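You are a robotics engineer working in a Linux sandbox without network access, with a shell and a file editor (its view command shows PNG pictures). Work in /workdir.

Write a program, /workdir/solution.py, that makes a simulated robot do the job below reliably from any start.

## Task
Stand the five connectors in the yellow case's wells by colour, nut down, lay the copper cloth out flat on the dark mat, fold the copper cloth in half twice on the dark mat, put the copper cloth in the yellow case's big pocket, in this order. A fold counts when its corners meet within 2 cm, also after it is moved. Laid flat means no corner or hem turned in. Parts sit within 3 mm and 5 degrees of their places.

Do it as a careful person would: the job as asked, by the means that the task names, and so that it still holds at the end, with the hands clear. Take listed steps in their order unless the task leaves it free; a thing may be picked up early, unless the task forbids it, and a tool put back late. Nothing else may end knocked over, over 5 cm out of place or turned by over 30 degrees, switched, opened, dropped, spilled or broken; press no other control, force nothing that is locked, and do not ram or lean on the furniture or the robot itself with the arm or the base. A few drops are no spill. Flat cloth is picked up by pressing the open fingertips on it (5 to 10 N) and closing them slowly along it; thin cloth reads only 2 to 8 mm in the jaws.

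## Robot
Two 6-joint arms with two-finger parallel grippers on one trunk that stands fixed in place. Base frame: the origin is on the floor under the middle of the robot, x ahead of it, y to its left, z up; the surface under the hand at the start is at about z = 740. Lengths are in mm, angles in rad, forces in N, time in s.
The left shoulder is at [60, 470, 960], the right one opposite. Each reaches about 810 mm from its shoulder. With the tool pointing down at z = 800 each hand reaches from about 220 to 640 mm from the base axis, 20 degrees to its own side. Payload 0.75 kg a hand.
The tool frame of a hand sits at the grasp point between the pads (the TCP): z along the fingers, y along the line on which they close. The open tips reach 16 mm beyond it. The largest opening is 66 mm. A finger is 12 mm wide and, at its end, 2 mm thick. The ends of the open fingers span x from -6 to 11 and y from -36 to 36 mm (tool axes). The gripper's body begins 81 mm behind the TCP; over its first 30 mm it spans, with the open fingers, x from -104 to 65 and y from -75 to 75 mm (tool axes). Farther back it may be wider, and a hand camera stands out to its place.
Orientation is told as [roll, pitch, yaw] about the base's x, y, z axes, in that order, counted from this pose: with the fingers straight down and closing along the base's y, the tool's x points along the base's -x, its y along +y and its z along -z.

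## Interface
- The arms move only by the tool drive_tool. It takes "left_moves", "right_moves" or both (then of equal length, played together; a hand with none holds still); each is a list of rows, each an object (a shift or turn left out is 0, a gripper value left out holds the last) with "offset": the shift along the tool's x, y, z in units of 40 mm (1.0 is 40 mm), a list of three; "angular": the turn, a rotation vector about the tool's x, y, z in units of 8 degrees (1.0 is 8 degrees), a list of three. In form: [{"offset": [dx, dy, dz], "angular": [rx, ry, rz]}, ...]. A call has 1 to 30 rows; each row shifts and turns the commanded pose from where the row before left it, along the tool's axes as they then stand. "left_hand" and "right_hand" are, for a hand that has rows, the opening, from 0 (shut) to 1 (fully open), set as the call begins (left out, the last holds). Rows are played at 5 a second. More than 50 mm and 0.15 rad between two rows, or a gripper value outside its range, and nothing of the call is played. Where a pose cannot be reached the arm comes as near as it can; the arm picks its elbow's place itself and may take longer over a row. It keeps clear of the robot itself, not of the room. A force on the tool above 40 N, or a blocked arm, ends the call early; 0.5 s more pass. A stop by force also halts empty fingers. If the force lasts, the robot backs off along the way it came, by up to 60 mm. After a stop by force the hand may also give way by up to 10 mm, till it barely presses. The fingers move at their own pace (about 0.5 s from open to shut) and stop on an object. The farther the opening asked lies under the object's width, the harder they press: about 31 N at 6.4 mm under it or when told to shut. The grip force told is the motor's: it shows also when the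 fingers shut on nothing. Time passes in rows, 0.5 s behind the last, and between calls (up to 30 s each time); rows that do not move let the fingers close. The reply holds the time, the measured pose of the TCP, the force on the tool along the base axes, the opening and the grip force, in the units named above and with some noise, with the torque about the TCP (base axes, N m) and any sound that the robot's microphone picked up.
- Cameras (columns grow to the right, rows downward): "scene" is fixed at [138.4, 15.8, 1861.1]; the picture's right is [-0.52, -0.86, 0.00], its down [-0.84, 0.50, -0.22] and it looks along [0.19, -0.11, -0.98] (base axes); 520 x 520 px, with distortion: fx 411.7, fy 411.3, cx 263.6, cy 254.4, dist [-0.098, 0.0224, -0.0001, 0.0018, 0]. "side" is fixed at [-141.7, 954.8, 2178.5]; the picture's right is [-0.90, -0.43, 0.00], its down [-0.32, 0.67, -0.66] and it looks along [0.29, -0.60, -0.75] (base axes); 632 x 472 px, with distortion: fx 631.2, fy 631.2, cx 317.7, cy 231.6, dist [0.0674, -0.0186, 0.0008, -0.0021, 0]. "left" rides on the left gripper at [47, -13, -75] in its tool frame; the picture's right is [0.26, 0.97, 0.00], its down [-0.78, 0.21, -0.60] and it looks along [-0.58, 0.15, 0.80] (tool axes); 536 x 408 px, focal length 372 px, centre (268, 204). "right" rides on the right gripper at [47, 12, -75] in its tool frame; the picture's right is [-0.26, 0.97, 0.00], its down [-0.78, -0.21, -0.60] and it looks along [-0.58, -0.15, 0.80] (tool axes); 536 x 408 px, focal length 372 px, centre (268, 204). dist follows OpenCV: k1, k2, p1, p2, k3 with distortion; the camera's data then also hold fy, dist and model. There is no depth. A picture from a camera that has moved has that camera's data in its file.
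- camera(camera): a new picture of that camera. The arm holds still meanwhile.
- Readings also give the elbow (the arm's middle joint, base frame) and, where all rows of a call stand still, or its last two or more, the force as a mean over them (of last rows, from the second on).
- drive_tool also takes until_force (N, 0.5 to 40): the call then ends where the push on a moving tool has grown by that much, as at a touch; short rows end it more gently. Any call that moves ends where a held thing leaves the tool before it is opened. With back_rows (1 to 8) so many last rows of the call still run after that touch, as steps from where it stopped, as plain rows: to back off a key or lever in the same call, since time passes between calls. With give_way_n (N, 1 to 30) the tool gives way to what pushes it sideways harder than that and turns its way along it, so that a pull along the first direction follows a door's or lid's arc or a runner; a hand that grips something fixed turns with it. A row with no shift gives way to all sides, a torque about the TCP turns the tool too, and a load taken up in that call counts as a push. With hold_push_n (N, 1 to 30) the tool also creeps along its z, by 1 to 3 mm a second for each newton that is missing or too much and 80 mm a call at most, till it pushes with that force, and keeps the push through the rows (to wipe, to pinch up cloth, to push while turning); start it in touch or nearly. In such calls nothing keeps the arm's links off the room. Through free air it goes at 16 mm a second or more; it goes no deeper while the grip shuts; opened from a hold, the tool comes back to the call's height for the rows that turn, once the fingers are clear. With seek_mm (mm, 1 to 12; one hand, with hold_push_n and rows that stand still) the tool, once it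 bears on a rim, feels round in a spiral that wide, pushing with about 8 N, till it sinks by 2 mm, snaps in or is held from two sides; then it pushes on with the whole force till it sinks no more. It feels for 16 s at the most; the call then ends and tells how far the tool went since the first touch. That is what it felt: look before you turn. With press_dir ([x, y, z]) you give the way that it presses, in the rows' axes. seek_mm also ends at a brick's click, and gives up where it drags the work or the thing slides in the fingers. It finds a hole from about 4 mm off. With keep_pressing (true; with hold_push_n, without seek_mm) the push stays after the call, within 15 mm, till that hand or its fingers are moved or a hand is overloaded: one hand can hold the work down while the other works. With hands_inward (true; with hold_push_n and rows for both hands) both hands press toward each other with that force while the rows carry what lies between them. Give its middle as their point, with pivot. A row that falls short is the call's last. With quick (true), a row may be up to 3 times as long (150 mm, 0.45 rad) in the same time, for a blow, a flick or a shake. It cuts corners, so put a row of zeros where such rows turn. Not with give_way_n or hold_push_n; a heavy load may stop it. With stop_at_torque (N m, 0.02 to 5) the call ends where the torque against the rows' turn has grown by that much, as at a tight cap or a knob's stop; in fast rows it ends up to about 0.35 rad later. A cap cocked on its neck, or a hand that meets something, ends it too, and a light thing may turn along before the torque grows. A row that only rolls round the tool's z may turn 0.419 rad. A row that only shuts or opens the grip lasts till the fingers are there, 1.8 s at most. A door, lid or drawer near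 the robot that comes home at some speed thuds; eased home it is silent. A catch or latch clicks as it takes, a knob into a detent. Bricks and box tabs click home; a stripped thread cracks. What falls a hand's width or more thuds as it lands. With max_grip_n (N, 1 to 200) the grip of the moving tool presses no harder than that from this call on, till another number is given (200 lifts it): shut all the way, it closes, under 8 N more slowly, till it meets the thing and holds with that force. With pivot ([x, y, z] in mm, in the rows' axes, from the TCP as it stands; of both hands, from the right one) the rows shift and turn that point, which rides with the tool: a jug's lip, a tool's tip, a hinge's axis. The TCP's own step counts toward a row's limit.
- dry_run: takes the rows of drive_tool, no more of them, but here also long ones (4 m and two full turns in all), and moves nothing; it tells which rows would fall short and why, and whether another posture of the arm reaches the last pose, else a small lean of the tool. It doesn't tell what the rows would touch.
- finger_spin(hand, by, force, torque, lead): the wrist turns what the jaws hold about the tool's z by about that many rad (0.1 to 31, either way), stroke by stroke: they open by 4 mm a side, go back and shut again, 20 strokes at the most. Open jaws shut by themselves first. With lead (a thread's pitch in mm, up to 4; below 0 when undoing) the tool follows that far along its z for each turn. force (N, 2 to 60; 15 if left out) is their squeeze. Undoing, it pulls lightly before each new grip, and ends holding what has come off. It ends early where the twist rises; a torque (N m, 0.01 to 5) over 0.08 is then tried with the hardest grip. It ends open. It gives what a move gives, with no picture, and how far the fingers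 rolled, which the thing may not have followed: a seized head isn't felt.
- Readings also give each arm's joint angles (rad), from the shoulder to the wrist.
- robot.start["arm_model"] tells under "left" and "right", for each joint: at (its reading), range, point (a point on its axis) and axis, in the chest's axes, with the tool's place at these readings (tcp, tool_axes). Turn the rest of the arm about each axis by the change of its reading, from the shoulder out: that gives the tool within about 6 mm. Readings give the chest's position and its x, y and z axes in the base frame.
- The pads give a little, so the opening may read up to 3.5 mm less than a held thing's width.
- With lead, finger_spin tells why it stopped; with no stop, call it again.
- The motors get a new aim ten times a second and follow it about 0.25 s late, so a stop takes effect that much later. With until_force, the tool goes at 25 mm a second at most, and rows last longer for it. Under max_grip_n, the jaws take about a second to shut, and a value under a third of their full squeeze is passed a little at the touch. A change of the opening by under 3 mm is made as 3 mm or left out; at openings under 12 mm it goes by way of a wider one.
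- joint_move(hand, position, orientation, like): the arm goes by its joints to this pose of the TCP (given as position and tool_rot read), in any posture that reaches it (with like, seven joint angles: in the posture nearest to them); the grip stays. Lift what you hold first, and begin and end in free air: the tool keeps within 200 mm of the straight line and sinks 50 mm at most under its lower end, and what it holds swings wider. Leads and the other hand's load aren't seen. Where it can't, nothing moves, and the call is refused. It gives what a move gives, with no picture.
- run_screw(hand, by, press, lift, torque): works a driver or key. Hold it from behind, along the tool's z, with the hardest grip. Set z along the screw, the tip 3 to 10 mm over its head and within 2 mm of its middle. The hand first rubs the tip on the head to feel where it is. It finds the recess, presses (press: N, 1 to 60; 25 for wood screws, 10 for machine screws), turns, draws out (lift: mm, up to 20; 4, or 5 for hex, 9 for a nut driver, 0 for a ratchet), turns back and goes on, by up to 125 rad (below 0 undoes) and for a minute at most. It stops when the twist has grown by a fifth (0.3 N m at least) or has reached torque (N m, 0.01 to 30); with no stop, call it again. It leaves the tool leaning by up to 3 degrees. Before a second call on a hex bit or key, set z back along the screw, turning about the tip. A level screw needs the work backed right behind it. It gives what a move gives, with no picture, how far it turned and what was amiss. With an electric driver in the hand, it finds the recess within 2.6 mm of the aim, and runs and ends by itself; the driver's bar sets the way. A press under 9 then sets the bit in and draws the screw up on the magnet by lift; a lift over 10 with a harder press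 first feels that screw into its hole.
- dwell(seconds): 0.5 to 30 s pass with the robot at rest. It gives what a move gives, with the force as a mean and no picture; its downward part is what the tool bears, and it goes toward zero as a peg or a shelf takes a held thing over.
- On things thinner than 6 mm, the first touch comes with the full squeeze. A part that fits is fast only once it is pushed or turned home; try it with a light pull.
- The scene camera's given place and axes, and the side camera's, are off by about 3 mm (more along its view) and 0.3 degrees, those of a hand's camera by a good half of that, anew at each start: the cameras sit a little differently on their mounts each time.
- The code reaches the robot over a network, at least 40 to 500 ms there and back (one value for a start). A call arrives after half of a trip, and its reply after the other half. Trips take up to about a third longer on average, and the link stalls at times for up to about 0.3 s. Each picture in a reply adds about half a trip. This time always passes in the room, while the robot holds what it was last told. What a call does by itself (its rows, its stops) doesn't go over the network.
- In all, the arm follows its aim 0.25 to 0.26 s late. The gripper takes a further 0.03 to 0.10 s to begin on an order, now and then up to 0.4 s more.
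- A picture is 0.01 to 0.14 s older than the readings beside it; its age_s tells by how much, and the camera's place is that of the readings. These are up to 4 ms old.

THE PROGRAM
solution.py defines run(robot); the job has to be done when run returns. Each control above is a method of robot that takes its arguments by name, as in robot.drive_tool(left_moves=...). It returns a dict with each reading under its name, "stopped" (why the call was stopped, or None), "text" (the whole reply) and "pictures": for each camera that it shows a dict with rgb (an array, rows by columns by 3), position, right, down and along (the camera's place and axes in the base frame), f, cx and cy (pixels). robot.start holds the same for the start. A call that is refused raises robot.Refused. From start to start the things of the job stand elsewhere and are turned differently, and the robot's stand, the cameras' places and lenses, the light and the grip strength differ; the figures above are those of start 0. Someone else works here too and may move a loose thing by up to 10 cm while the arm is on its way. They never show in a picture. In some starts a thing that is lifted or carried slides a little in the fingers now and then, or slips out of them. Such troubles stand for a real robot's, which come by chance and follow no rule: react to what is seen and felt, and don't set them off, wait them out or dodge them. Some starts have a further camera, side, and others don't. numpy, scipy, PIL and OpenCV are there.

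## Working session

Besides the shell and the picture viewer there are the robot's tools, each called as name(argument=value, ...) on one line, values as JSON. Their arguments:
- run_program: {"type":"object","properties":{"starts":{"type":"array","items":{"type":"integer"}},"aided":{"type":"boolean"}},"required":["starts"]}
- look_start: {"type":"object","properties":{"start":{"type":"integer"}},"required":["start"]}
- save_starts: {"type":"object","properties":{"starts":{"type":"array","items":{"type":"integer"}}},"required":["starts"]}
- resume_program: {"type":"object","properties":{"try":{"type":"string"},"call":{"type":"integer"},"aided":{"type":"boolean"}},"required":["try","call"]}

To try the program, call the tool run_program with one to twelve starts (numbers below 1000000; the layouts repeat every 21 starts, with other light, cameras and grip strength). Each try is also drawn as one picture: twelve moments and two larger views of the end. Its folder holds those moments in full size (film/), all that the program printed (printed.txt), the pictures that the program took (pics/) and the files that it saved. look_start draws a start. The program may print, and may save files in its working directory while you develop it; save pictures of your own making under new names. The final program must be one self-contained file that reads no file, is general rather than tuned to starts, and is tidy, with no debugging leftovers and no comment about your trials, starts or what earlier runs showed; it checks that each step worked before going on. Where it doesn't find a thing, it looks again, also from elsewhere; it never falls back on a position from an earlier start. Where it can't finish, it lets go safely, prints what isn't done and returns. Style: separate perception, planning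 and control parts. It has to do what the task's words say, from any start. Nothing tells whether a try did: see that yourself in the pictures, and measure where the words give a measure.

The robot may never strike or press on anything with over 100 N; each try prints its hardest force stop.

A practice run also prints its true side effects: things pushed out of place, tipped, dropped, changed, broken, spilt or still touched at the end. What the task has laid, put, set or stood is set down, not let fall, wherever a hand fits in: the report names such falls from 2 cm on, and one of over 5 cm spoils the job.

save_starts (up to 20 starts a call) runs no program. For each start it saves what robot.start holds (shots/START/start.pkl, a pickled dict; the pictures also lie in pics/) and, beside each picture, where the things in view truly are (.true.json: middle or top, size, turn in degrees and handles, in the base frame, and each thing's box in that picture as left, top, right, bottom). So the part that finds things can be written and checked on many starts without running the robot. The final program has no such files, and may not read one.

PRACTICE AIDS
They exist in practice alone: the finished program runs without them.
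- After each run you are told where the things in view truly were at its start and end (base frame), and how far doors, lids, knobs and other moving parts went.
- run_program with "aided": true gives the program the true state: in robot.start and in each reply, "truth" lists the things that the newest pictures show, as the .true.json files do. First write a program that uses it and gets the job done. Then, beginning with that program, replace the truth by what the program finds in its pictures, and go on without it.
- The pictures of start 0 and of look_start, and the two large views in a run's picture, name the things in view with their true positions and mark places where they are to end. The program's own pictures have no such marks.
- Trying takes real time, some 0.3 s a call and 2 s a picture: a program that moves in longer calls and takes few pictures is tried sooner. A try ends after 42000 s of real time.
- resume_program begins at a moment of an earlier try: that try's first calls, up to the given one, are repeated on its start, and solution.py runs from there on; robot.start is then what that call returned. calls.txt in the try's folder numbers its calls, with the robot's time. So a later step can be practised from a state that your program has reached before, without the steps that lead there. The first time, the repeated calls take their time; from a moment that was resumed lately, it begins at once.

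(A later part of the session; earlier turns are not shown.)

```bash
cd /workdir; ls; ls src dev runs | head -200; wc -l src/*.py
```

```text
dev
mont.py
old
pics
runs
shots
solution.py
src
start0
sum.py
sum.txt
dev:
base0.py
build.py
c2.py
c3.py
c4.py
c5.py
c6.py
c7.py
c8.py
close.pkl
common.py
e1.py
e10.py
e11.py
e12.py
e13.py
e14.py
e15.py
e16.py
e17.py
e18.py
e19.py
e2.py
e20.py
e3.py
e30.py
e31.py
e32.py
e33.py
e34.py
e4.py
e40.py
e41.py
e42.py
e43.py
e44.py
e45.py
e46.py
e5.py
e6.py
e7.py
e8.py
e9.py
fake.py
fits.pkl
harness.py
lib.py
lint.py
old2_35_cloth.py
old2_80_cloth.py
old_80_cloth.py
r46.pkl
res.sh
src_v1
t1.py
t10.py
t11.py
t12.py
t13.py
t14.py
t15.py
t16.py
t17.py
t18.py
t19.py
t2.py
t20.py
t21.py
t22.py
t23.py
t24.py
t25.py
t26.py
t27.py
t28.py
t29.py
t3.py
t30.py
t31.py
t32.py
t33.py
t34.py
t35.py
t36.py
t37.py
t38.py
t39.py
t4.py
t40.py
t41.py
t42.py
t43.py
t44.py
t45.py
t46.py
t47.py
t48.py
t49.py
t5.py
t50.py
t51.py
t52.py
t53.py
t54.py
t55.py
t56.py
t57.py
t58.py
t59.py
t6.py
t60.py
t61.py
t62.py
t63.py
t64.py
t65.py
t66.py
t67.py
t68.py
t69.py
t7.py
t70.py
t71.py
t72.py
t73.py
t74.py
t75.py
t76.py
t77.py
t78.py
t79.py
t8.py
t80.py
t81.py
t82.py
t83.py
t84.py
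t9.py
tile.py
u.py
vis0.py
x1.py
x2.py
x3.py
x4.py
x5.py

runs:
003_start0
004_start0
004_start3
005_start0
005_start3
006_start0
007_start1
007_start2
007_start4
007_start5
007_start6
007_start7
008_start1
008_start2
008_start4
008_start5
008_start6
008_start7
009_start0
009_start1
009_start2
009_start3
009_start4
009_start5
010_start3
010_start4
011_start0
011_start1
011_start10
011_start2
011_start3
011_start5
012_start1
013_start2
014_start1
015_start1
016_start1
017_start0
018_start1
019_start1
020_start1
021_start1
022_start1
023_start1
024_start0
024_start1
024_start10
024_start11
024_start2
024_start3
024_start4
   274 src/10_geometry.py
   395 src/20_vision.py
   190 src/30_connectors.py
   256 src/35_cloth.py
   196 src/40_planning.py
   145 src/50_control.py
   106 src/60_survey.py
   297 src/70_seating.py
   617 src/80_cloth.py
   125 src/90_packing.py
  2601 total
```

```bash
cd /workdir; cat src/80_cloth.py
```

```text
# ======================================================================================
# Control: the cloth
# ======================================================================================

SIDE = {"left": 1, "right": -1}
SLOW_GRIP, FIRM_GRIP = 7.8, 25.0
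SLOW_JAW_STEP = 1.65
SAME_FACE, OTHER_FACE = 1, -1


class Pinch:
    """A way to pinch up an edge: the inner finger stands on cloth of that bulk, the outer one sweeps the mat.

    depth is how far the middle between the open fingers lies inside the edge.
    """

    def __init__(self, gap, depth, push, bulk=0.0, most_tilt=0.0):
        self.gap, self.depth, self.push, self.bulk, self.most_tilt = gap, depth, push, bulk, most_tilt

    def tilt(self, gap):
        """The tilt that keeps the outer finger down at that opening."""
        return min(np.arcsin(min(1.0, self.bulk / max(gap, 1.0))), self.most_tilt) + 1.5 * DEG

    def sweep(self, gap, outer, count):
        """Rows that keep the inner fingertip still while the fingers close. outer: the sign of the way outward."""
        def about_inner(opening):
            return frame(np.eye(3), (0, -outer * opening / 2, TIP))

        frames = [np.eye(4)]
        for k in range(1, count + 1):
            opening = max(0.0, gap - 2 * SLOW_JAW_STEP * k)
            roll = twist(np.r_[outer * (self.tilt(opening) - self.tilt(gap)), 0, 0, 0, 0, 0])
            frames.append(about_inner(gap + 6) @ roll @ np.linalg.inv(about_inner(opening)))
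        return steps_through(frames)


class Underhand(Pinch):
    """A pinch in which the outer finger lies still under the cloth and the inner one comes down on it."""

    def sweep(self, gap, outer, count):
        return super().sweep(gap, -outer, count)


# Pinches that are tried one after another till one holds.
ONE_LAYER = [Pinch(38, 12, 5), Pinch(46, 16, 5), Pinch(56, 21, 6)]
FOUR_LAYERS = [Pinch(42, 4, 6, 6.5, 0.33), Pinch(60, 18, 7, 6.5, 0.33)]
# Ridge pinches: opening, push.
RIDGES = [(42, 7), (46, 8.5)]
CREASE_RIDGES = [(44, 8.5), (46, 10)]


def in_reach(poses):
    if any(p is None for p in poses.values()):
        raise Setback("the cloth is out of reach")
    return poses


class Hold:
    """How a hand holds a tip: its yaw and lean at the pinch, the way to its outer finger, where on
    the flat cloth the fingertips are, counted from the tip, and which face is to come up."""

    SLIP = 3.5

    def __init__(self, p, gap, tip):
        self.yaw, self.lean, self.face = p[3], p[4:], SAME_FACE
        self.outer = left_of(way(p[3])) * np.sign(left_of(way(p[3])) @ tip.outward)
        self.skew = wrap(heading(self.outer) - heading(tip.outward))
        offset = moved(frame_of(p), TIP * UP)[:2] - (gap / 2 - self.SLIP) * self.outer - tip.xy
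        self.depth, self.aside = -offset @ tip.outward, offset @ left_of(tip.outward)

    def place(self, tip):
        """Where the fingertips are when the held tip lies there."""
        return tip.xy - self.depth * tip.outward + self.face * self.aside * left_of(tip.outward)

    def turn(self, outward):
        """The turn of the hand after which the held tip lies that way."""
        return wrap(heading(self.face * turned(outward, self.face * self.skew)) - heading(self.outer))


class Handling:
    """Takes, carries and lays the cloth."""

    # The fingers let go low and tilted outward: a tip that was bent upright would stay raised.
    LAY_TILT, LAY_HEIGHT = 0.6, 17.0
    CREEP = 1.0

    def __init__(self, job):
        self.job, self.rig, self.arms, self.held = job, job.rig, job.rig.arms, job.held

    def shape(self):
        return self.job.first_seen(Shape.seen_in, "cloth", [hand for hand in HANDS if hand not in self.held])

    def floor(self, hand, xy=None):
        """The height at which this hand meets what lies under the cloth."""
        z = MAT_Z if xy is None else support_z(xy, self.job.mat, self.job.case)
        return z + self.job.touch[HANDS.index(hand)]

    def holds(self, hand):
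        return 0.9 < self.rig.gap(hand) < 20

    def tips(self, hand):
        return moved(self.rig.tool(hand), TIP * UP)

    def move(self, stations, **options):
        """Leads the hands through stations (hand: pose)."""
        stopped = self.rig.glide({hand: [station[hand] for station in stations] for hand in stations[0]}, **options)
        if stopped and stopped != OUT_OF_REACH:
            raise Setback(stopped)

    def carry(self, stations, **options):
        self.move(stations, **options)
        if not all(self.holds(hand) for hand in stations[0]):
            raise Setback("the cloth has left the fingers")

    def hover(self, poses):
        """Brings the open hands to these poses from above, with an idle hand out of the way."""
        self.job.park(*(hand for hand in HANDS if hand not in poses and hand not in self.held))
        over = {hand: self.arms[hand].reaching(p[:2], 870, p[3], p[4:]) for hand, p in poses.items()}
        near = all(norm(self.rig.pose(hand)[:2] - p[:2]) < 75 for hand, p in poses.items())
        self.move([over] * (not near) + [poses], pace=25 if near else 45, gaps=dict.fromkeys(poses, FULL_GAP), rest=1)

    def look_along(self, sights, run):
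        """Close-ups of places (hand: tip) along their outward ways, if the hands turn so, from run mm short of them."""
        poses = {}
        for hand, sight in sights.items():
            bearing = self.arms[hand].bearing(sight.xy)
            yaw = bearing + np.clip(wrap(heading(sight.outward) - bearing), -2.1, 2.1)
            over_case = (np.abs(unplaced(self.job.case, sight.xy)) < CASE_HALF).all()
            poses[hand] = self.arms[hand].reaching(sight.xy - run * way(yaw), 853 if over_case else 815, yaw)
        self.move([poses], pace=45, rest=1, gaps=dict.fromkeys(poses, FULL_GAP))
        return {hand: self.rig.look(hand) for hand in sights}

    def pinch_poses(self, spots, pinch):
        return in_reach({hand: pinch_pose(self.arms[hand], tip.flat(), self.floor(hand, tip.xy) + pinch.bulk / 2,
                                          pinch.depth, pinch.tilt(pinch.gap)) for hand, tip in spots.items()})

    def locate(self, spots, poses):
        """Looks at each tip from two places over its pinch."""
        views = {hand: [] for hand in spots}
        for inward in (50, 0):
            shifts = {hand: inward * tip.outward + 14 * way(poses[hand][3]) for hand, tip in spots.items()}
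            self.hover({hand: backed(poses[hand], 50) - np.r_[shift, 0, 0, 0, 0] for hand, shift in shifts.items()})
            for hand in spots:
                views[hand].append(self.rig.look(hand))
        found = {hand: tip_in_space(*views[hand], tip, self.floor(hand, tip.xy), 32) for hand, tip in spots.items()}
        if None in found.values():
            raise Setback("a corner is not where it was")
        return found

    def take(self, spots, pinches=ONE_LAYER, aimed=True):
        """Pinches a tip with each hand; if aimed, where the hand's camera shows it."""
        spots, waiting = dict(spots), list(spots)
        for pinch in pinches:
            if aimed:
                seeking = {hand: spots[hand] for hand in waiting}
                spots.update(self.locate(seeking, self.pinch_poses(seeking, pinch)))
            poses = self.pinch_poses({hand: spots[hand] for hand in waiting}, pinch)
            self.hover({hand: backed(p, 42) for hand, p in poses.items()})
            self.rig.descend(poses, [30, 20], backed)
            for hand in waiting if aimed else []:
                seen = tip_near(self.rig.look(hand), spots[hand], self.floor(hand, spots[hand].xy), 10) or spots[hand]
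                poses[hand][:2] += seen.xy - spots[hand].xy
                spots[hand] = seen
            self.touch_down(poses, pinch.gap, pinch.push)
            self.held.update({hand: Hold(self.rig.pose(hand), pinch.gap, spots[hand].flat()) for hand in waiting})
            self.shut(waiting, pinch.push, pinch)
            waiting = self.empty_handed(waiting)
            if not waiting:
                return spots
        raise Setback("the fingers get no hold on the cloth")

    def ridge_poses(self, spots, lean=0.0):
        return in_reach({hand: ridge_pose(self.arms[hand], spot, self.floor(hand, spot.xy), lean)
                         for hand, spot in spots.items()})

    def take_ridges(self, spots, lean=0.0, ridges=RIDGES):
        """Pinches a ridge of the upper layer with each hand, with as much cloth from either side."""
        waiting = list(spots)
        for gap, push in ridges:
            poses = self.ridge_poses({hand: spots[hand] for hand in waiting}, lean)
            self.rig.descend(poses, [30, 20], backed)
            self.touch_down(poses, gap, push)
            self.held.update({hand: Hold(self.rig.pose(hand), gap, spots[hand]) for hand in waiting})
            self.shut(waiting, push)
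            waiting = self.empty_handed(waiting)
            if not waiting:
                return
        raise Setback("the fingers get no hold on the cloth")

    def empty_handed(self, hands):
        """Opens and lifts those of the hands that have shut on nothing. Gives them."""
        empty = [hand for hand in hands if not self.holds(hand)]
        if empty:
            self.rig.still(empty, 1, gaps=dict.fromkeys(empty, 20))
            self.move([self.lift_off(empty, 40)])
        return empty

    def touch_down(self, poses, gap, push):
        """Presses the open fingertips down at these poses. Under the load they creep away from the shoulder."""
        rig = self.rig
        poses = {hand: p - np.r_[self.CREEP * way(self.arms[hand].bearing(p)), 0, 0, 0, 0] for hand, p in poses.items()}
        for height in (12, 10, 9):
            rig.descend(poses, [height], gaps=dict.fromkeys(poses, gap))
            if all(norm(rig.pose(hand)[:2] - p[:2]) < 2.5 for hand, p in poses.items()):
                break
        rig.descend(poses, [3, -2])
        for _ in range(3):
            rig.still(poses, 4, hold_push_n=push)
            heights = {hand: rig.pose(hand)[2] - p[2] for hand, p in poses.items()}
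            if max(heights.values()) < 6:
                break
        for hand, height in heights.items():
            self.job.touch[HANDS.index(hand)] += 0.3 * np.clip(height, -3, 3)

    def shut(self, hands, push, pinch=None):
        """Closes slowly; with the hands at rest, or moving as a pinch at an edge calls for."""
        count = int(max(self.rig.gap(hand) for hand in hands) / 2 / SLOW_JAW_STEP) + 4
        rows = dict.fromkeys(hands, [np.zeros(6)] * count)
        for hand in hands if pinch else []:
            outer = np.sign(self.rig.tool(hand)[:2, 1] @ self.held[hand].outer)
            rows[hand] = pinch.sweep(self.rig.gap(hand), outer, count)
        shut = dict.fromkeys(hands, 0)
        self.rig.drive(rows, gaps=shut, hold_push_n=push, max_grip_n=SLOW_GRIP)
        self.rig.still(hands, 2, gaps=shut, hold_push_n=push, max_grip_n=FIRM_GRIP)

    def station(self, places, height, turns, leans=None):
        """Poses with the fingertips that high over the mat, each hand turned from its yaw at the pinch."""
        poses = {}
        for hand, xy in places.items():
            arm = self.arms[hand]
            yaw = np.clip(self.held[hand].yaw + turns[hand], arm.bearing(xy) - 2.3, arm.bearing(xy) + 2.3)
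            poses[hand] = arm.reaching(xy, self.floor(hand) + height, yaw, leans[hand] if leans else (0.0, 0.0))
        return poses

    def over(self, targets, height, tilt=0.0, shift=(0.0, 0.0)):
        """Poses that have the held tips over their targets."""
        return self.station({hand: self.held[hand].place(tip) + shift for hand, tip in targets.items()}, height,
                            {hand: self.held[hand].turn(tip.outward) for hand, tip in targets.items()},
                            {hand: -tilt * tip.outward for hand, tip in targets.items()})

    def lift_off(self, hands, height=30):
        return {hand: raised(self.rig.pose(hand), height) for hand in hands}

    def release(self, poses, gap=22):
        """Comes down to the poses, opens and draws the fingers back, so that nothing is taken along."""
        self.rig.descend(poses, [12, 5, 0])
        self.rig.still(poses, 1, gaps=dict.fromkeys(poses, gap))
        away = {hand: withdrawn(p, 40) for hand, p in poses.items()}
        self.move([away, {hand: raised(p, 30) for hand, p in away.items()}], pace=12)
        for hand in poses:
            del self.held[hand]

    def let_go(self):
        """Lowers whatever the hands still hold to the mat, and opens them."""
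        holding = [hand for hand in self.held if self.holds(hand)]
        places = {hand: self.tips(hand)[:2] for hand in holding}
        if any(self.tips(hand)[2] > MAT_Z + 40 for hand in holding):
            middle = np.mean(list(places.values()), 0)
            shift = np.clip((420, self.job.mat[1] / 2) - middle, -400, 400)
            turns = dict.fromkeys(holding, 0.0)
            places = {hand: xy + shift for hand, xy in places.items()}
            height = max(self.tips(hand)[2] for hand in holding) - MAT_Z
            self.rig.glide({hand: [self.station({hand: xy}, z, turns)[hand] for z in (max(height, 130), 30)]
                            for hand, xy in places.items()}, pace=20)
        self.rig.still(HANDS, 2, gaps=dict.fromkeys(HANDS, 40))
        self.held.clear()


class Spreading(Handling):
    """Lays the cloth out flat."""

    EDGE_HEIGHT = 40.0
    # The hands draw the cloth this far toward the robot as they lay it.
    DRAWN_ALONG = 8.0
    # A roll is this long only if it hangs from a corner.
    FULL_ROLL = 365.0

    def fetch(self, shape):
        """Takes the cloth by its upper layer, wherever it is, and lays it down anew on the left of the mat."""
        spot = shape.core()
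        on_mat = support_z(spot, self.job.mat, self.job.case) <= MAT_Z
        hand = "left" if on_mat and norm(spot - self.arms["left"].shoulder[:2]) < 710 else "right"
        spots = {hand: Tip(spot, spot - self.arms[hand].shoulder[:2])}
        self.hover({hand: backed(self.ridge_poses(spots)[hand], 60)})
        self.take_ridges(spots)
        if hand == "left":
            self.draw_out(spot, self.roll_line())
            self.put_down("left")
        else:
            heap = np.array([380.0, 30.0])
            self.carry([self.lift_off([hand]), self.station({hand: spot}, 340, {hand: 0.0}),
                        self.station({hand: heap + (0, 60)}, 340, {hand: 0.0})], pace=25)
            self.release(self.station({hand: heap}, 45, {hand: 0.0}), 40)

    def roll_line(self):
        return max(340, self.job.mat[0] - 108)

    def put_down(self, hand):
        self.release({hand: raised(self.rig.pose(hand), MAT_Z + self.LAY_HEIGHT - self.tips(hand)[2])})

    def open_out(self, shape):
        """From a heap by way of a roll and a triangle, which show the corners one after the other."""
        tip, x = best_tip(self.arms["left"], shape), self.roll_line()
        for tries_left in (2, 1, 0):
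< truncated lines 307-339 >
...ry([station((x, y), height) for y, height in ((-55, 390), (95, 250), (300, 60), (385, 30))], pace=24)

    def lay_triangle(self):
        """Lifts the roll by both ends and lays it so that its loose corners point to the robot.

        The right hand keeps its corner. Gives where that lies.
        """
        half = norm(self.tips("left") - self.tips("right")) / 2 - 2
        middle = np.array([545, self.job.mat[1] / 2 + 50])
        ends = {hand: Tip(middle, (0, SIDE[hand])).inside(-half - self.held[hand].depth) for hand in HANDS}

        def over(shift, height, tilt=0.0):
            return self.over(ends, height, tilt, shift)

        self.carry([self.lift_off(HANDS), over((-205, 80), 170), over((-250, 0), 290)], pace=24, rest=4)
        self.carry([over((-235, 0), 215), over((-45, 0), 50, 0.3), over((0, 0), 26, 0.5)], pace=20)
        self.release(self.over({"left": ends["left"]}, self.LAY_HEIGHT, self.LAY_TILT))
        return ends["right"]

    def lay_again(self, shape):
        corners = shape.corners()
        spots = self.take(best_edge(self.arms, zip(corners, corners[1:] + corners[:1]), shape))
        for hold in self.held.values():
            hold.face = OTHER_FACE if turns_over(spots, shape) else SAME_FACE
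        self.lay_by_edge()

    def lay_by_edge(self):
        """Hangs the cloth from two neighbouring corners and lays it toward the robot, its far hem dragging."""
        middle = cloth_place(self.job.mat) + (self.DRAWN_ALONG, 0)
        diagonals = {hand: np.array([-1, SIDE[hand]]) for hand in HANDS}
        targets = {hand: Tip(middle + diagonal * CLOTH_SIDE / 2, diagonal) for hand, diagonal in diagonals.items()}

        def over(run, height, tilt=0.0):
            return self.over(targets, height, tilt, (run, 0))

        start, first = self.lift_off(HANDS), over(200, 300)
        half_way = {hand: (start[hand] + first[hand]) / 2 for hand in HANDS}
        self.carry([start, half_way, first, over(300, 345)], pace=25, rest=2)
        self.carry([over(run, height) for run, height in ((240, 270), (150, 215), (40, 215), (10, 345))], pace=28)
        farthest = min(362, self.job.mat[0] + MAT_HALF - targets["left"].xy[0] - 18)
        self.carry([over(farthest, 340)], pace=25, rest=4)
        height = self.EDGE_HEIGHT
        steps = (farthest - 35, 285), (235, 262), (130, 190), (45, 55 + height, 0.2), (14, 17 + height, 0.45)
        self.carry([over(*step) for step in steps], pace=20)
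        self.release(over(0, height, self.LAY_TILT))

    def look_at_corners(self, shape):
        """Finds the open cloth's corners, anticlockwise from the near right; their flaw is how blunt they look.

        Seen from over the cloth, a corner that is only raised looks whole.
        """
        self.corners = near_right, far_right, far_left, near_left = frame_tips(shape.frame())
        for tips in ({"left": far_left, "right": far_right}, {"left": near_left, "right": near_right}):
            for hand, view in self.look_along(tips, 75).items():
                tips[hand].flaw = bluntness(view, tips[hand], MAT_Z + 2)
        self.job.report("corners cut off by " + ", ".join(f"{tip.flaw:.1f}" for tip in self.corners) + " mm")
        return self.corners

    def smooth(self, shape):
        """One hand holds the cloth down, while the other one flattens what is turned in or up on its side."""
        for hand, other in (HANDS, HANDS[::-1]):
            dents = [dent for dent in turned_in(self.corners, NEAT_CORNERS)
                     if SIDE[hand] * (dent.xy[1] - shape.middle[1]) > 0]
            if dents:
                self.pin_down(other, shape.middle + (0, 100 * SIDE[other]))
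            for dent in dents:
                self.brush(hand, dent)

    def pin_down(self, hand, xy):
        """Presses the cloth to the mat there with one hand, while the other one makes room."""
        other = HANDS[1 - HANDS.index(hand)]
        pin = self.arms[hand].reaching(xy, self.floor(hand), self.arms[hand].bearing(xy))
        aside = (xy[0] - 60, xy[1] + 260 * SIDE[other])
        waiting = self.arms[other].reaching(aside, self.floor(other) + 70, self.arms[other].bearing(aside))
        lifted = {hand: self.lift_off([hand], 45 * (self.tips(hand)[2] < 850))[hand] for hand in HANDS}
        self.move([lifted, {hand: raised(pin, 50), other: waiting}], pace=40, gaps=dict.fromkeys(HANDS, 8))
        self.rig.descend({hand: pin}, [25, 10, 0])
        self.rig.still([hand], 4, hold_push_n=8, keep_pressing=True)

    def brush(self, hand, dent):
        """Passes outward just above the cloth, which turns a flap back, and presses the flap down."""
        arm = self.arms[hand]
        yaw = arm.bearing(dent.xy) + wrap(heading(dent.outward) - arm.bearing(dent.xy), np.pi / 2)

        def over(run, height):
            return {hand: arm.reaching(dent.xy + run * dent.outward, self.floor(hand) + height, yaw)}

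        runs = np.linspace(-dent.flaw - 24, dent.flaw - 5, 4)
        self.move([over(runs[0] - 14, 45)], pace=35)
        self.rig.descend(over(runs[0] - 7, 0), [25, 12])
        for run in runs:
            self.rig.settle(over(run, 4))
        self.rig.settle(over(runs[-1], -1))
        self.rig.still([hand], 4, hold_push_n=3)
        self.move([self.lift_off([hand], 45)], pace=25)


class Folding(Handling):
    """Folds the flat cloth twice and puts it into the pocket.

    For a fold the hands lift the cloth by the line of the crease, so that its halves hang
    side by side, and lay them down together.
    """

    # The way down: how far the hands are short of their landing, their height, the share of their tilt.
    DRAPE = [(202, 164, 0.0), (182, 140, 0.0), (130, 112, 0.0), (65, 70, 0.3), (15, 30, 0.8), (0, 12, 1.0)]
    # On a bared hem the fingers stand with their outer edges; later they lean on to make room for the far hand.
    ON_EDGE = 0.42
    LEANING_BACK = np.array([0.74, 0.0])
    PEEL = 18.0
    FOLD_TILT, FOLD_RUN = 0.62, 6.5

    def find_hems(self, hems, lean=0.0, pinch=None):
        """The hems as the hands' cameras show them from over their pinches."""
        poses = self.pinch_poses(hems, pinch) if pinch else self.ridge_poses(hems, lean)
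        self.hover({hand: backed(p, 42) for hand, p in poses.items()})
        found = {hand: hem_near(self.rig.look(hand), hem, self.floor(hand)) for hand, hem in hems.items()}
        if None in found.values():
            raise Setback("a hem is not where it was")
        return found

    def peel(self, hem):
        """Slides the upper layer back from the open hem, for a pinch takes one layer only."""
        start, finish = (self.ridge_poses({"left": hem.inside(depth)}, self.ON_EDGE) for depth in (9, 9 + self.PEEL))
        self.rig.descend(start, [30, 20], backed)
        self.touch_down(start, 42, 5)
        self.rig.slide("left", start["left"], finish["left"], 5)
        self.move([self.lift_off(["left"], 30)], pace=30)

    def take_lower_layer(self, hem):
        """The left hand takes the lower layer at the open hem, on which the upper one then rides, and leans back."""
        def station(xy, height):
            return self.station({"left": xy}, height, {"left": 0.0}, {"left": self.held["left"].lean})

        self.peel(self.find_hems({"left": hem}, self.ON_EDGE)["left"])
        for _ in range(3):
            hem = self.find_hems({"left": hem}, self.ON_EDGE)["left"]
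            self.take_ridges({"left": hem.inside(5.5)}, self.ON_EDGE)
            xy = self.tips("left")[:2]
            self.held["left"].lean = self.LEANING_BACK
            self.carry([station(xy, 24)], pace=12)
            self.rig.settle(station(xy, 27))
            if not lies_at(self.rig.look("left"), hem, self.floor("left")):
                return
            self.release(station(xy - 12 * hem.outward, 8), 42)
        raise Setback("the fingers get no hold on the lower layer")

    def drape(self, ends, trailing, tilts, aside=0.0):
        """Lifts the cloth and lays it so that it trails behind the hands, which come in from aside."""
        turns = dict.fromkeys(ends, 0.0)

        def station(places, height, share):
            leans = {hand: self.held[hand].lean + share * np.array(tilts[hand]) for hand in ends}
            return self.station(places, height, turns, leans)

        def over(run, height, share):
            shift = run * trailing + aside * np.clip((run - 130) / 70, 0, 1) * left_of(trailing)
            return station({hand: xy + shift for hand, xy in ends.items()}, height, share)

        hanging, *sinking, landed = (over(*step) for step in self.DRAPE)
        lifted = station({hand: self.tips(hand)[:2] for hand in ends}, 178, 0.0)
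        self.carry([self.lift_off(ends, 25), lifted, hanging], pace=16, rest=3)
        self.carry(sinking, pace=16)
        self.release(landed)

    def halve(self, shape):
        """The first fold: its crease comes to lie across the mat, away from the robot."""
        right, _, left, _ = side_middles(shape.frame())
        hems = self.find_hems({"left": left, "right": right})
        self.take_ridges({hand: hem.inside(10) for hand, hem in hems.items()})
        half = norm(self.tips("left") - self.tips("right")) / 2 + 1
        ends = {hand: strip_place(self.job.mat) + (0, SIDE[hand] * half) for hand in HANDS}
        self.drape(ends, way(np.pi), dict.fromkeys(HANDS, (-0.3, 0)))

    def quarter(self, shape):
        """The second fold: its crease comes to lie toward the case."""
        _, far, _, near = side_middles(shape.frame())
        self.take_lower_layer(near)
        far = self.find_hems({"right": far})["right"]
        self.take_ridges({"right": far.inside(13)}, ridges=CREASE_RIDGES)
        span = norm(self.tips("left") - self.tips("right")) + 1
        end = packet_place(self.job.case)
        ends, tilts = {"left": end, "right": end + (span, 0)}, {"left": (-0.3, 0.3), "right": (0, 0.28)}
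        self.drape(ends, way(np.pi / 2), tilts, end[0] - 320)

    def take_fold(self, fold, run, tilt):
        """Slides the outer finger under the fold and brings the inner one down on it, which pleats no layer."""
        pinch = Underhand(36, 0, 3)

        def under(depth):
            z = self.floor("right", fold.xy) + pinch.gap / 2 * np.sin(tilt)
            middle = depth + pinch.gap / 2 * np.cos(tilt)
            return in_reach({"right": pinch_pose(self.arms["right"], fold, z, middle, tilt)})

        start, finish = under(-11), under(run)
        self.rig.descend(start, [32, 20], gaps={"right": pinch.gap})
        self.touch_down(start, pinch.gap, pinch.push)
        self.rig.slide("right", start["right"], finish["right"], pinch.push)
        self.held["right"] = Hold(self.rig.pose("right"), pinch.gap, fold)
        self.shut(["right"], pinch.push, pinch)
        return not self.empty_handed(["right"])

    def take_packet(self, shape, forward):
        """Takes the packet by the middle of its last fold, where no layer can be missed.

        Gives a function for the poses in which that fold faces forward.
        """
        def station(xy, height, tilt=0.45):
            return self.station({"right": xy}, height, {"right": self.held["right"].turn(forward)},
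                                {"right": -tilt * forward})

        fold = side_middles(shape.frame())[0]
        for run in (self.FOLD_RUN, self.FOLD_RUN + 10):
            fold = self.find_hems({"right": fold}, pinch=FOUR_LAYERS[0])["right"]
            if self.take_fold(fold, run, self.FOLD_TILT):
                return station
        self.take(self.find_hems({"right": fold}, pinch=FOUR_LAYERS[0]), FOUR_LAYERS, aimed=False)
        return station

    def look_at_stack(self, shape):
        """Gives how far apart the packet's free corners lie."""
        corner = frame_tips(shape.frame())[3]
        z = support_z(shape.middle, self.job.mat, self.job.case)
        hand = "left" if z == MAT_Z else "right"
        view = self.look_along({hand: Tip(corner.xy, -corner.outward)}, 45)[hand]
        self.stack = Stack(view, corner, z)
        self.job.report(f"corners {self.stack.spread:.1f} mm apart, the top one off by {-self.stack.offset.round()}")
        return self.stack.spread

    def look_at_strip(self, shape):
        """Gives how far apart the corners lie after the first fold."""
        near_right, _, _, near_left = frame_tips(shape.frame())
        corners = {"left": near_left, "right": near_right}
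        views = self.look_along({hand: Tip(tip.xy, -tip.outward) for hand, tip in corners.items()}, 45)
        left, right = (Stack(views[hand], corners[hand], MAT_Z).spread for hand in HANDS)
        self.job.report(f"corners {left:.1f} and {right:.1f} mm apart")
        return max(left, right)

    def draw_top(self, shape):
        """Draws the packet's upper half along its fold toward the robot, over the corners of the lower one."""
        arm, stack = self.arms["left"], self.stack
        xy = stack.top - 32 * frame_tips(shape.frame())[3].outward
        start = arm.reaching(xy, self.floor("left") + 6, arm.bearing(xy))
        self.hover({"left": raised(start, 45)})
        self.rig.descend({"left": start}, [30, 20], gaps={"left": 8})
        self.touch_down({"left": start}, 8, 3)
        start[:2] = self.rig.pose("left")[:2]
        shift = (np.clip(stack.offset[0] + 2, -30, -7), 0)
        self.rig.slide("left", start, start + np.r_[shift, 0, 0, 0, 0], 3)
        self.move([self.lift_off(["left"], 12), self.lift_off(["left"], 45)], pace=15)

    def square_up(self, shape):
        """Tows the packet over the mat with its fold raised, so that its layers pull straight."""
        self.job.park("left")
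        entry = pocket_entry(self.job.case)
        station = self.take_packet(shape, entry.outward)
        start = self.tips("right")[:2]
        end = start + np.clip((entry.inside(88).xy - start) * (0.3, 1), -150, 40)
        path = [station(start + share * (end - start), height) for share, height in ((0.3, 68), (0.65, 72))]
        self.carry([self.lift_off(["right"], 25), *path, station(end - 14 * entry.outward, 32)], pace=12)
        self.release(station(end, 14), 30)

    def stow(self, shape):
        """Tows the packet into the pocket."""
        self.job.find_landmarks()
        entry = pocket_entry(self.job.case)
        inward = entry.outward
        station = self.take_packet(shape, inward)
        start = self.tips("right")[:2]

        def beyond_wall(run, height, tilt=0.45):
            return station(entry.xy + run * inward + 10 * np.clip(1 - run / 150, 0, 1) * left_of(inward), height, tilt)

        way_left = (entry.xy - start) @ inward
        run_up = [station(start + 0.4 * (entry.xy - start), 45)] * int(way_left > 60)
        steps = (-20, 72), (40, 70), (100, 55)
        over_wall = [beyond_wall(run, height) for run, height in steps if run > 15 - way_left]
        self.carry([self.lift_off(["right"], 25), *run_up, *over_wall, beyond_wall(172, 28, 0.3)], pace=12)
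        self.release(beyond_wall(182, 16, 0.3), 30)
```

```bash
cd /workdir; sed -n 303,342p src/80_cloth.py; cat src/90_packing.py
```

```text
    def open_out(self, shape):
        """From a heap by way of a roll and a triangle, which show the corners one after the other."""
        tip, x = best_tip(self.arms["left"], shape), self.roll_line()
        for tries_left in (2, 1, 0):
            if not self.held:
                self.take({"left": tip})
            self.draw_out(shape.middle, x)
            shape = self.shape()
            tip = shape.farthest((0.0, -1.0))
            if hangs_over(shape, self.job.mat):
                x += 45
                continue
            if norm(tip.xy - self.tips("left")[:2]) > self.FULL_ROLL or not tries_left:
                break
            self.put_down("left")
        self.take({"right": tip})
        corner = self.lay_triangle()
        neighbours = [tip for tip in self.shape().tips()
                      if -55 < norm(tip.xy - corner.xy) - CLOTH_SIDE < 35 and tip.xy[0] < corner.xy[0] - 120]
        if not neighbours:
            raise Setback("no second corner shows")
        self.take({"left": neighbours[0]})
        self.lay_by_edge()

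    def draw_out(self, start, x):
        """Hangs the cloth from the left hand and draws it out to the left: a corner ends up as its tail."""
        hold, leftward = self.held["left"], way(np.pi / 2)
        yaw_as_it_lay, hold.face = hold.yaw + hold.turn(leftward), OTHER_FACE
        if abs(yaw_as_it_lay) < abs(hold.yaw + hold.turn(leftward)):
            hold.face = SAME_FACE

        def station(xy, height, share=1.0):
            return self.station({"left": xy}, height, {"left": share * hold.turn(leftward)})

        self.carry([self.lift_off(["left"]), station(start, 250, 0.4), station((x + 20, 180), 475, 0.8),
                    station((x, -75), 470)], pace=30, rest=4)
        self.carry([station((x, y), height) for y, height in ((-55, 390), (95, 250), (300, 60), (385, 30))], pace=24)

    def lay_triangle(self):
        """Lifts the roll by both ends and lays it so that its loose corners point to the robot.


# ======================================================================================
# The order of the steps
# ======================================================================================

class Packing:
    """Looks at the cloth and takes the step that its state calls for, till it lies folded in the pocket."""

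    MOST_STEPS = 90
    # After this many seconds the cloth is not spread anew, but packed as it has come out.
    PATIENCE = 1600.0
    FOLD_SLACK = 13.0
    # How far apart the corners may look: to need no more care, after the first fold, and after the second.
    NEAT, STRIP_SPREAD, PACKET_SPREAD = 11.0, 15.0, 16.5

    def __init__(self, job):
        self.job, self.spreading, self.folding = job, Spreading(job), Folding(job)
        self.history, self.faults = [], set()

    def last(self, *steps):
        return bool(self.history) and self.history[-1] in steps

    def twice(self, step):
        return self.history[-2:] == [step] * 2

    def late(self):
        return self.job.clock() > self.PATIENCE

    def accepts(self, good, fault):
        """Whether to go on from a result: if it is good, or if it is too late for another."""
        if not good and self.late():
            self.faults.add(fault)
        return good or self.late()

    def in_pocket(self, shape):
        return self.last(self.folding.stow) and beyond_pocket(shape, self.job.case) < 6

    def packed(self, shape):
        return self.in_pocket(shape) and self.accepts(self.folding.look_at_stack(shape) < self.PACKET_SPREAD,
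                                                      "the corners of the second fold do not meet")

    def step_for_packet(self, shape):
        folding, half = self.folding, CLOTH_SIDE / 2
        if self.last(folding.quarter):
            return folding.square_up
        if self.last(folding.stow):
            return None if self.in_pocket(shape) else folding.stow
        spread = folding.look_at_stack(shape)
        wanted = self.PACKET_SPREAD if self.last(folding.draw_top) else self.NEAT
        if spread > wanted and folding.stack.offset[0] < -7 and not self.twice(folding.draw_top):
            return folding.draw_top
        good = spread < self.PACKET_SPREAD and measures(shape, half, half, self.FOLD_SLACK)
        return folding.stow if self.accepts(good, "the corners of the second fold do not meet") else None

    def step_for_strip(self, shape):
        good = self.folding.look_at_strip(shape) < self.STRIP_SPREAD
        return self.folding.quarter if self.accepts(good, "the corners of the first fold do not meet") else None

    def step_for_square(self, shape):
        corners = self.spreading.look_at_corners(shape)
        if turned_in(corners, NEAT_CORNERS) and not self.last(self.spreading.smooth):
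            return self.spreading.smooth
        good = not turned_in(corners, FLAT_CORNERS)
        return self.folding.halve if self.accepts(good, "a corner of the cloth was turned in") else None

    def step_onward(self, shape):
        """The step that goes on from cloth of that shape; None if it has to be spread anew."""
        folding, half = self.folding, CLOTH_SIDE / 2
        if self.last(folding.quarter, folding.square_up, folding.draw_top, folding.stow):
            if measures(shape, half, half, 40):
                return self.step_for_packet(shape)
        if self.last(folding.halve, folding.quarter) and measures(shape, half, CLOTH_SIDE, self.FOLD_SLACK):
            return self.step_for_strip(shape)
        if is_square(shape) and lies_ready(shape, self.job.mat):
            return self.step_for_square(shape)
        return None

    def step_anew(self, shape):
        """The step that spreads cloth of that shape anew."""
        spreading, folding = self.spreading, self.folding
        if shape.share > 0.68:
            return spreading.lay_again
        folded = self.last(folding.halve, folding.quarter, folding.square_up, folding.draw_top, folding.stow)
        stuck = folded or self.twice(spreading.open_out) or not best_tip(self.job.rig.arms["left"], shape)
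        return spreading.fetch if stuck else spreading.open_out

    def run(self):
        """Gives what is amiss with the cloth in the end."""
        for _ in range(self.MOST_STEPS):
            shape = self.spreading.shape()
            try:
                if self.packed(shape):
                    return sorted(self.faults)
                step = self.step_onward(shape)
                if step is None or self.twice(step):
                    if self.late():
                        break
                    step = self.step_anew(shape)
                self.job.report(f"{step.__name__}: the cloth covers {shape.share:.0%} of its size")
                self.history.append(step)
                step(shape)
            except Setback as trouble:
                self.job.report(trouble)
                self.spreading.let_go()
        return ["the cloth does not lie folded twice in the pocket"]


def do_job(job):
    """Gives what is not done."""
    job.survey()
    undone = [f"the {name} connector is not in its well" for name in Seating(job).run()]
    job.find_landmarks()
    return undone + Packing(job).run()


def run(robot):
    job = Job(robot)
    try:
        undone = do_job(job)
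    except Setback as trouble:
        undone = [f"the job was broken off: {trouble}"]
        job.rig.still(HANDS, 2, gaps=dict.fromkeys(HANDS, FULL_GAP))
    job.park(*HANDS)
    job.report("not done: " + "; ".join(undone) if undone else "done")
```

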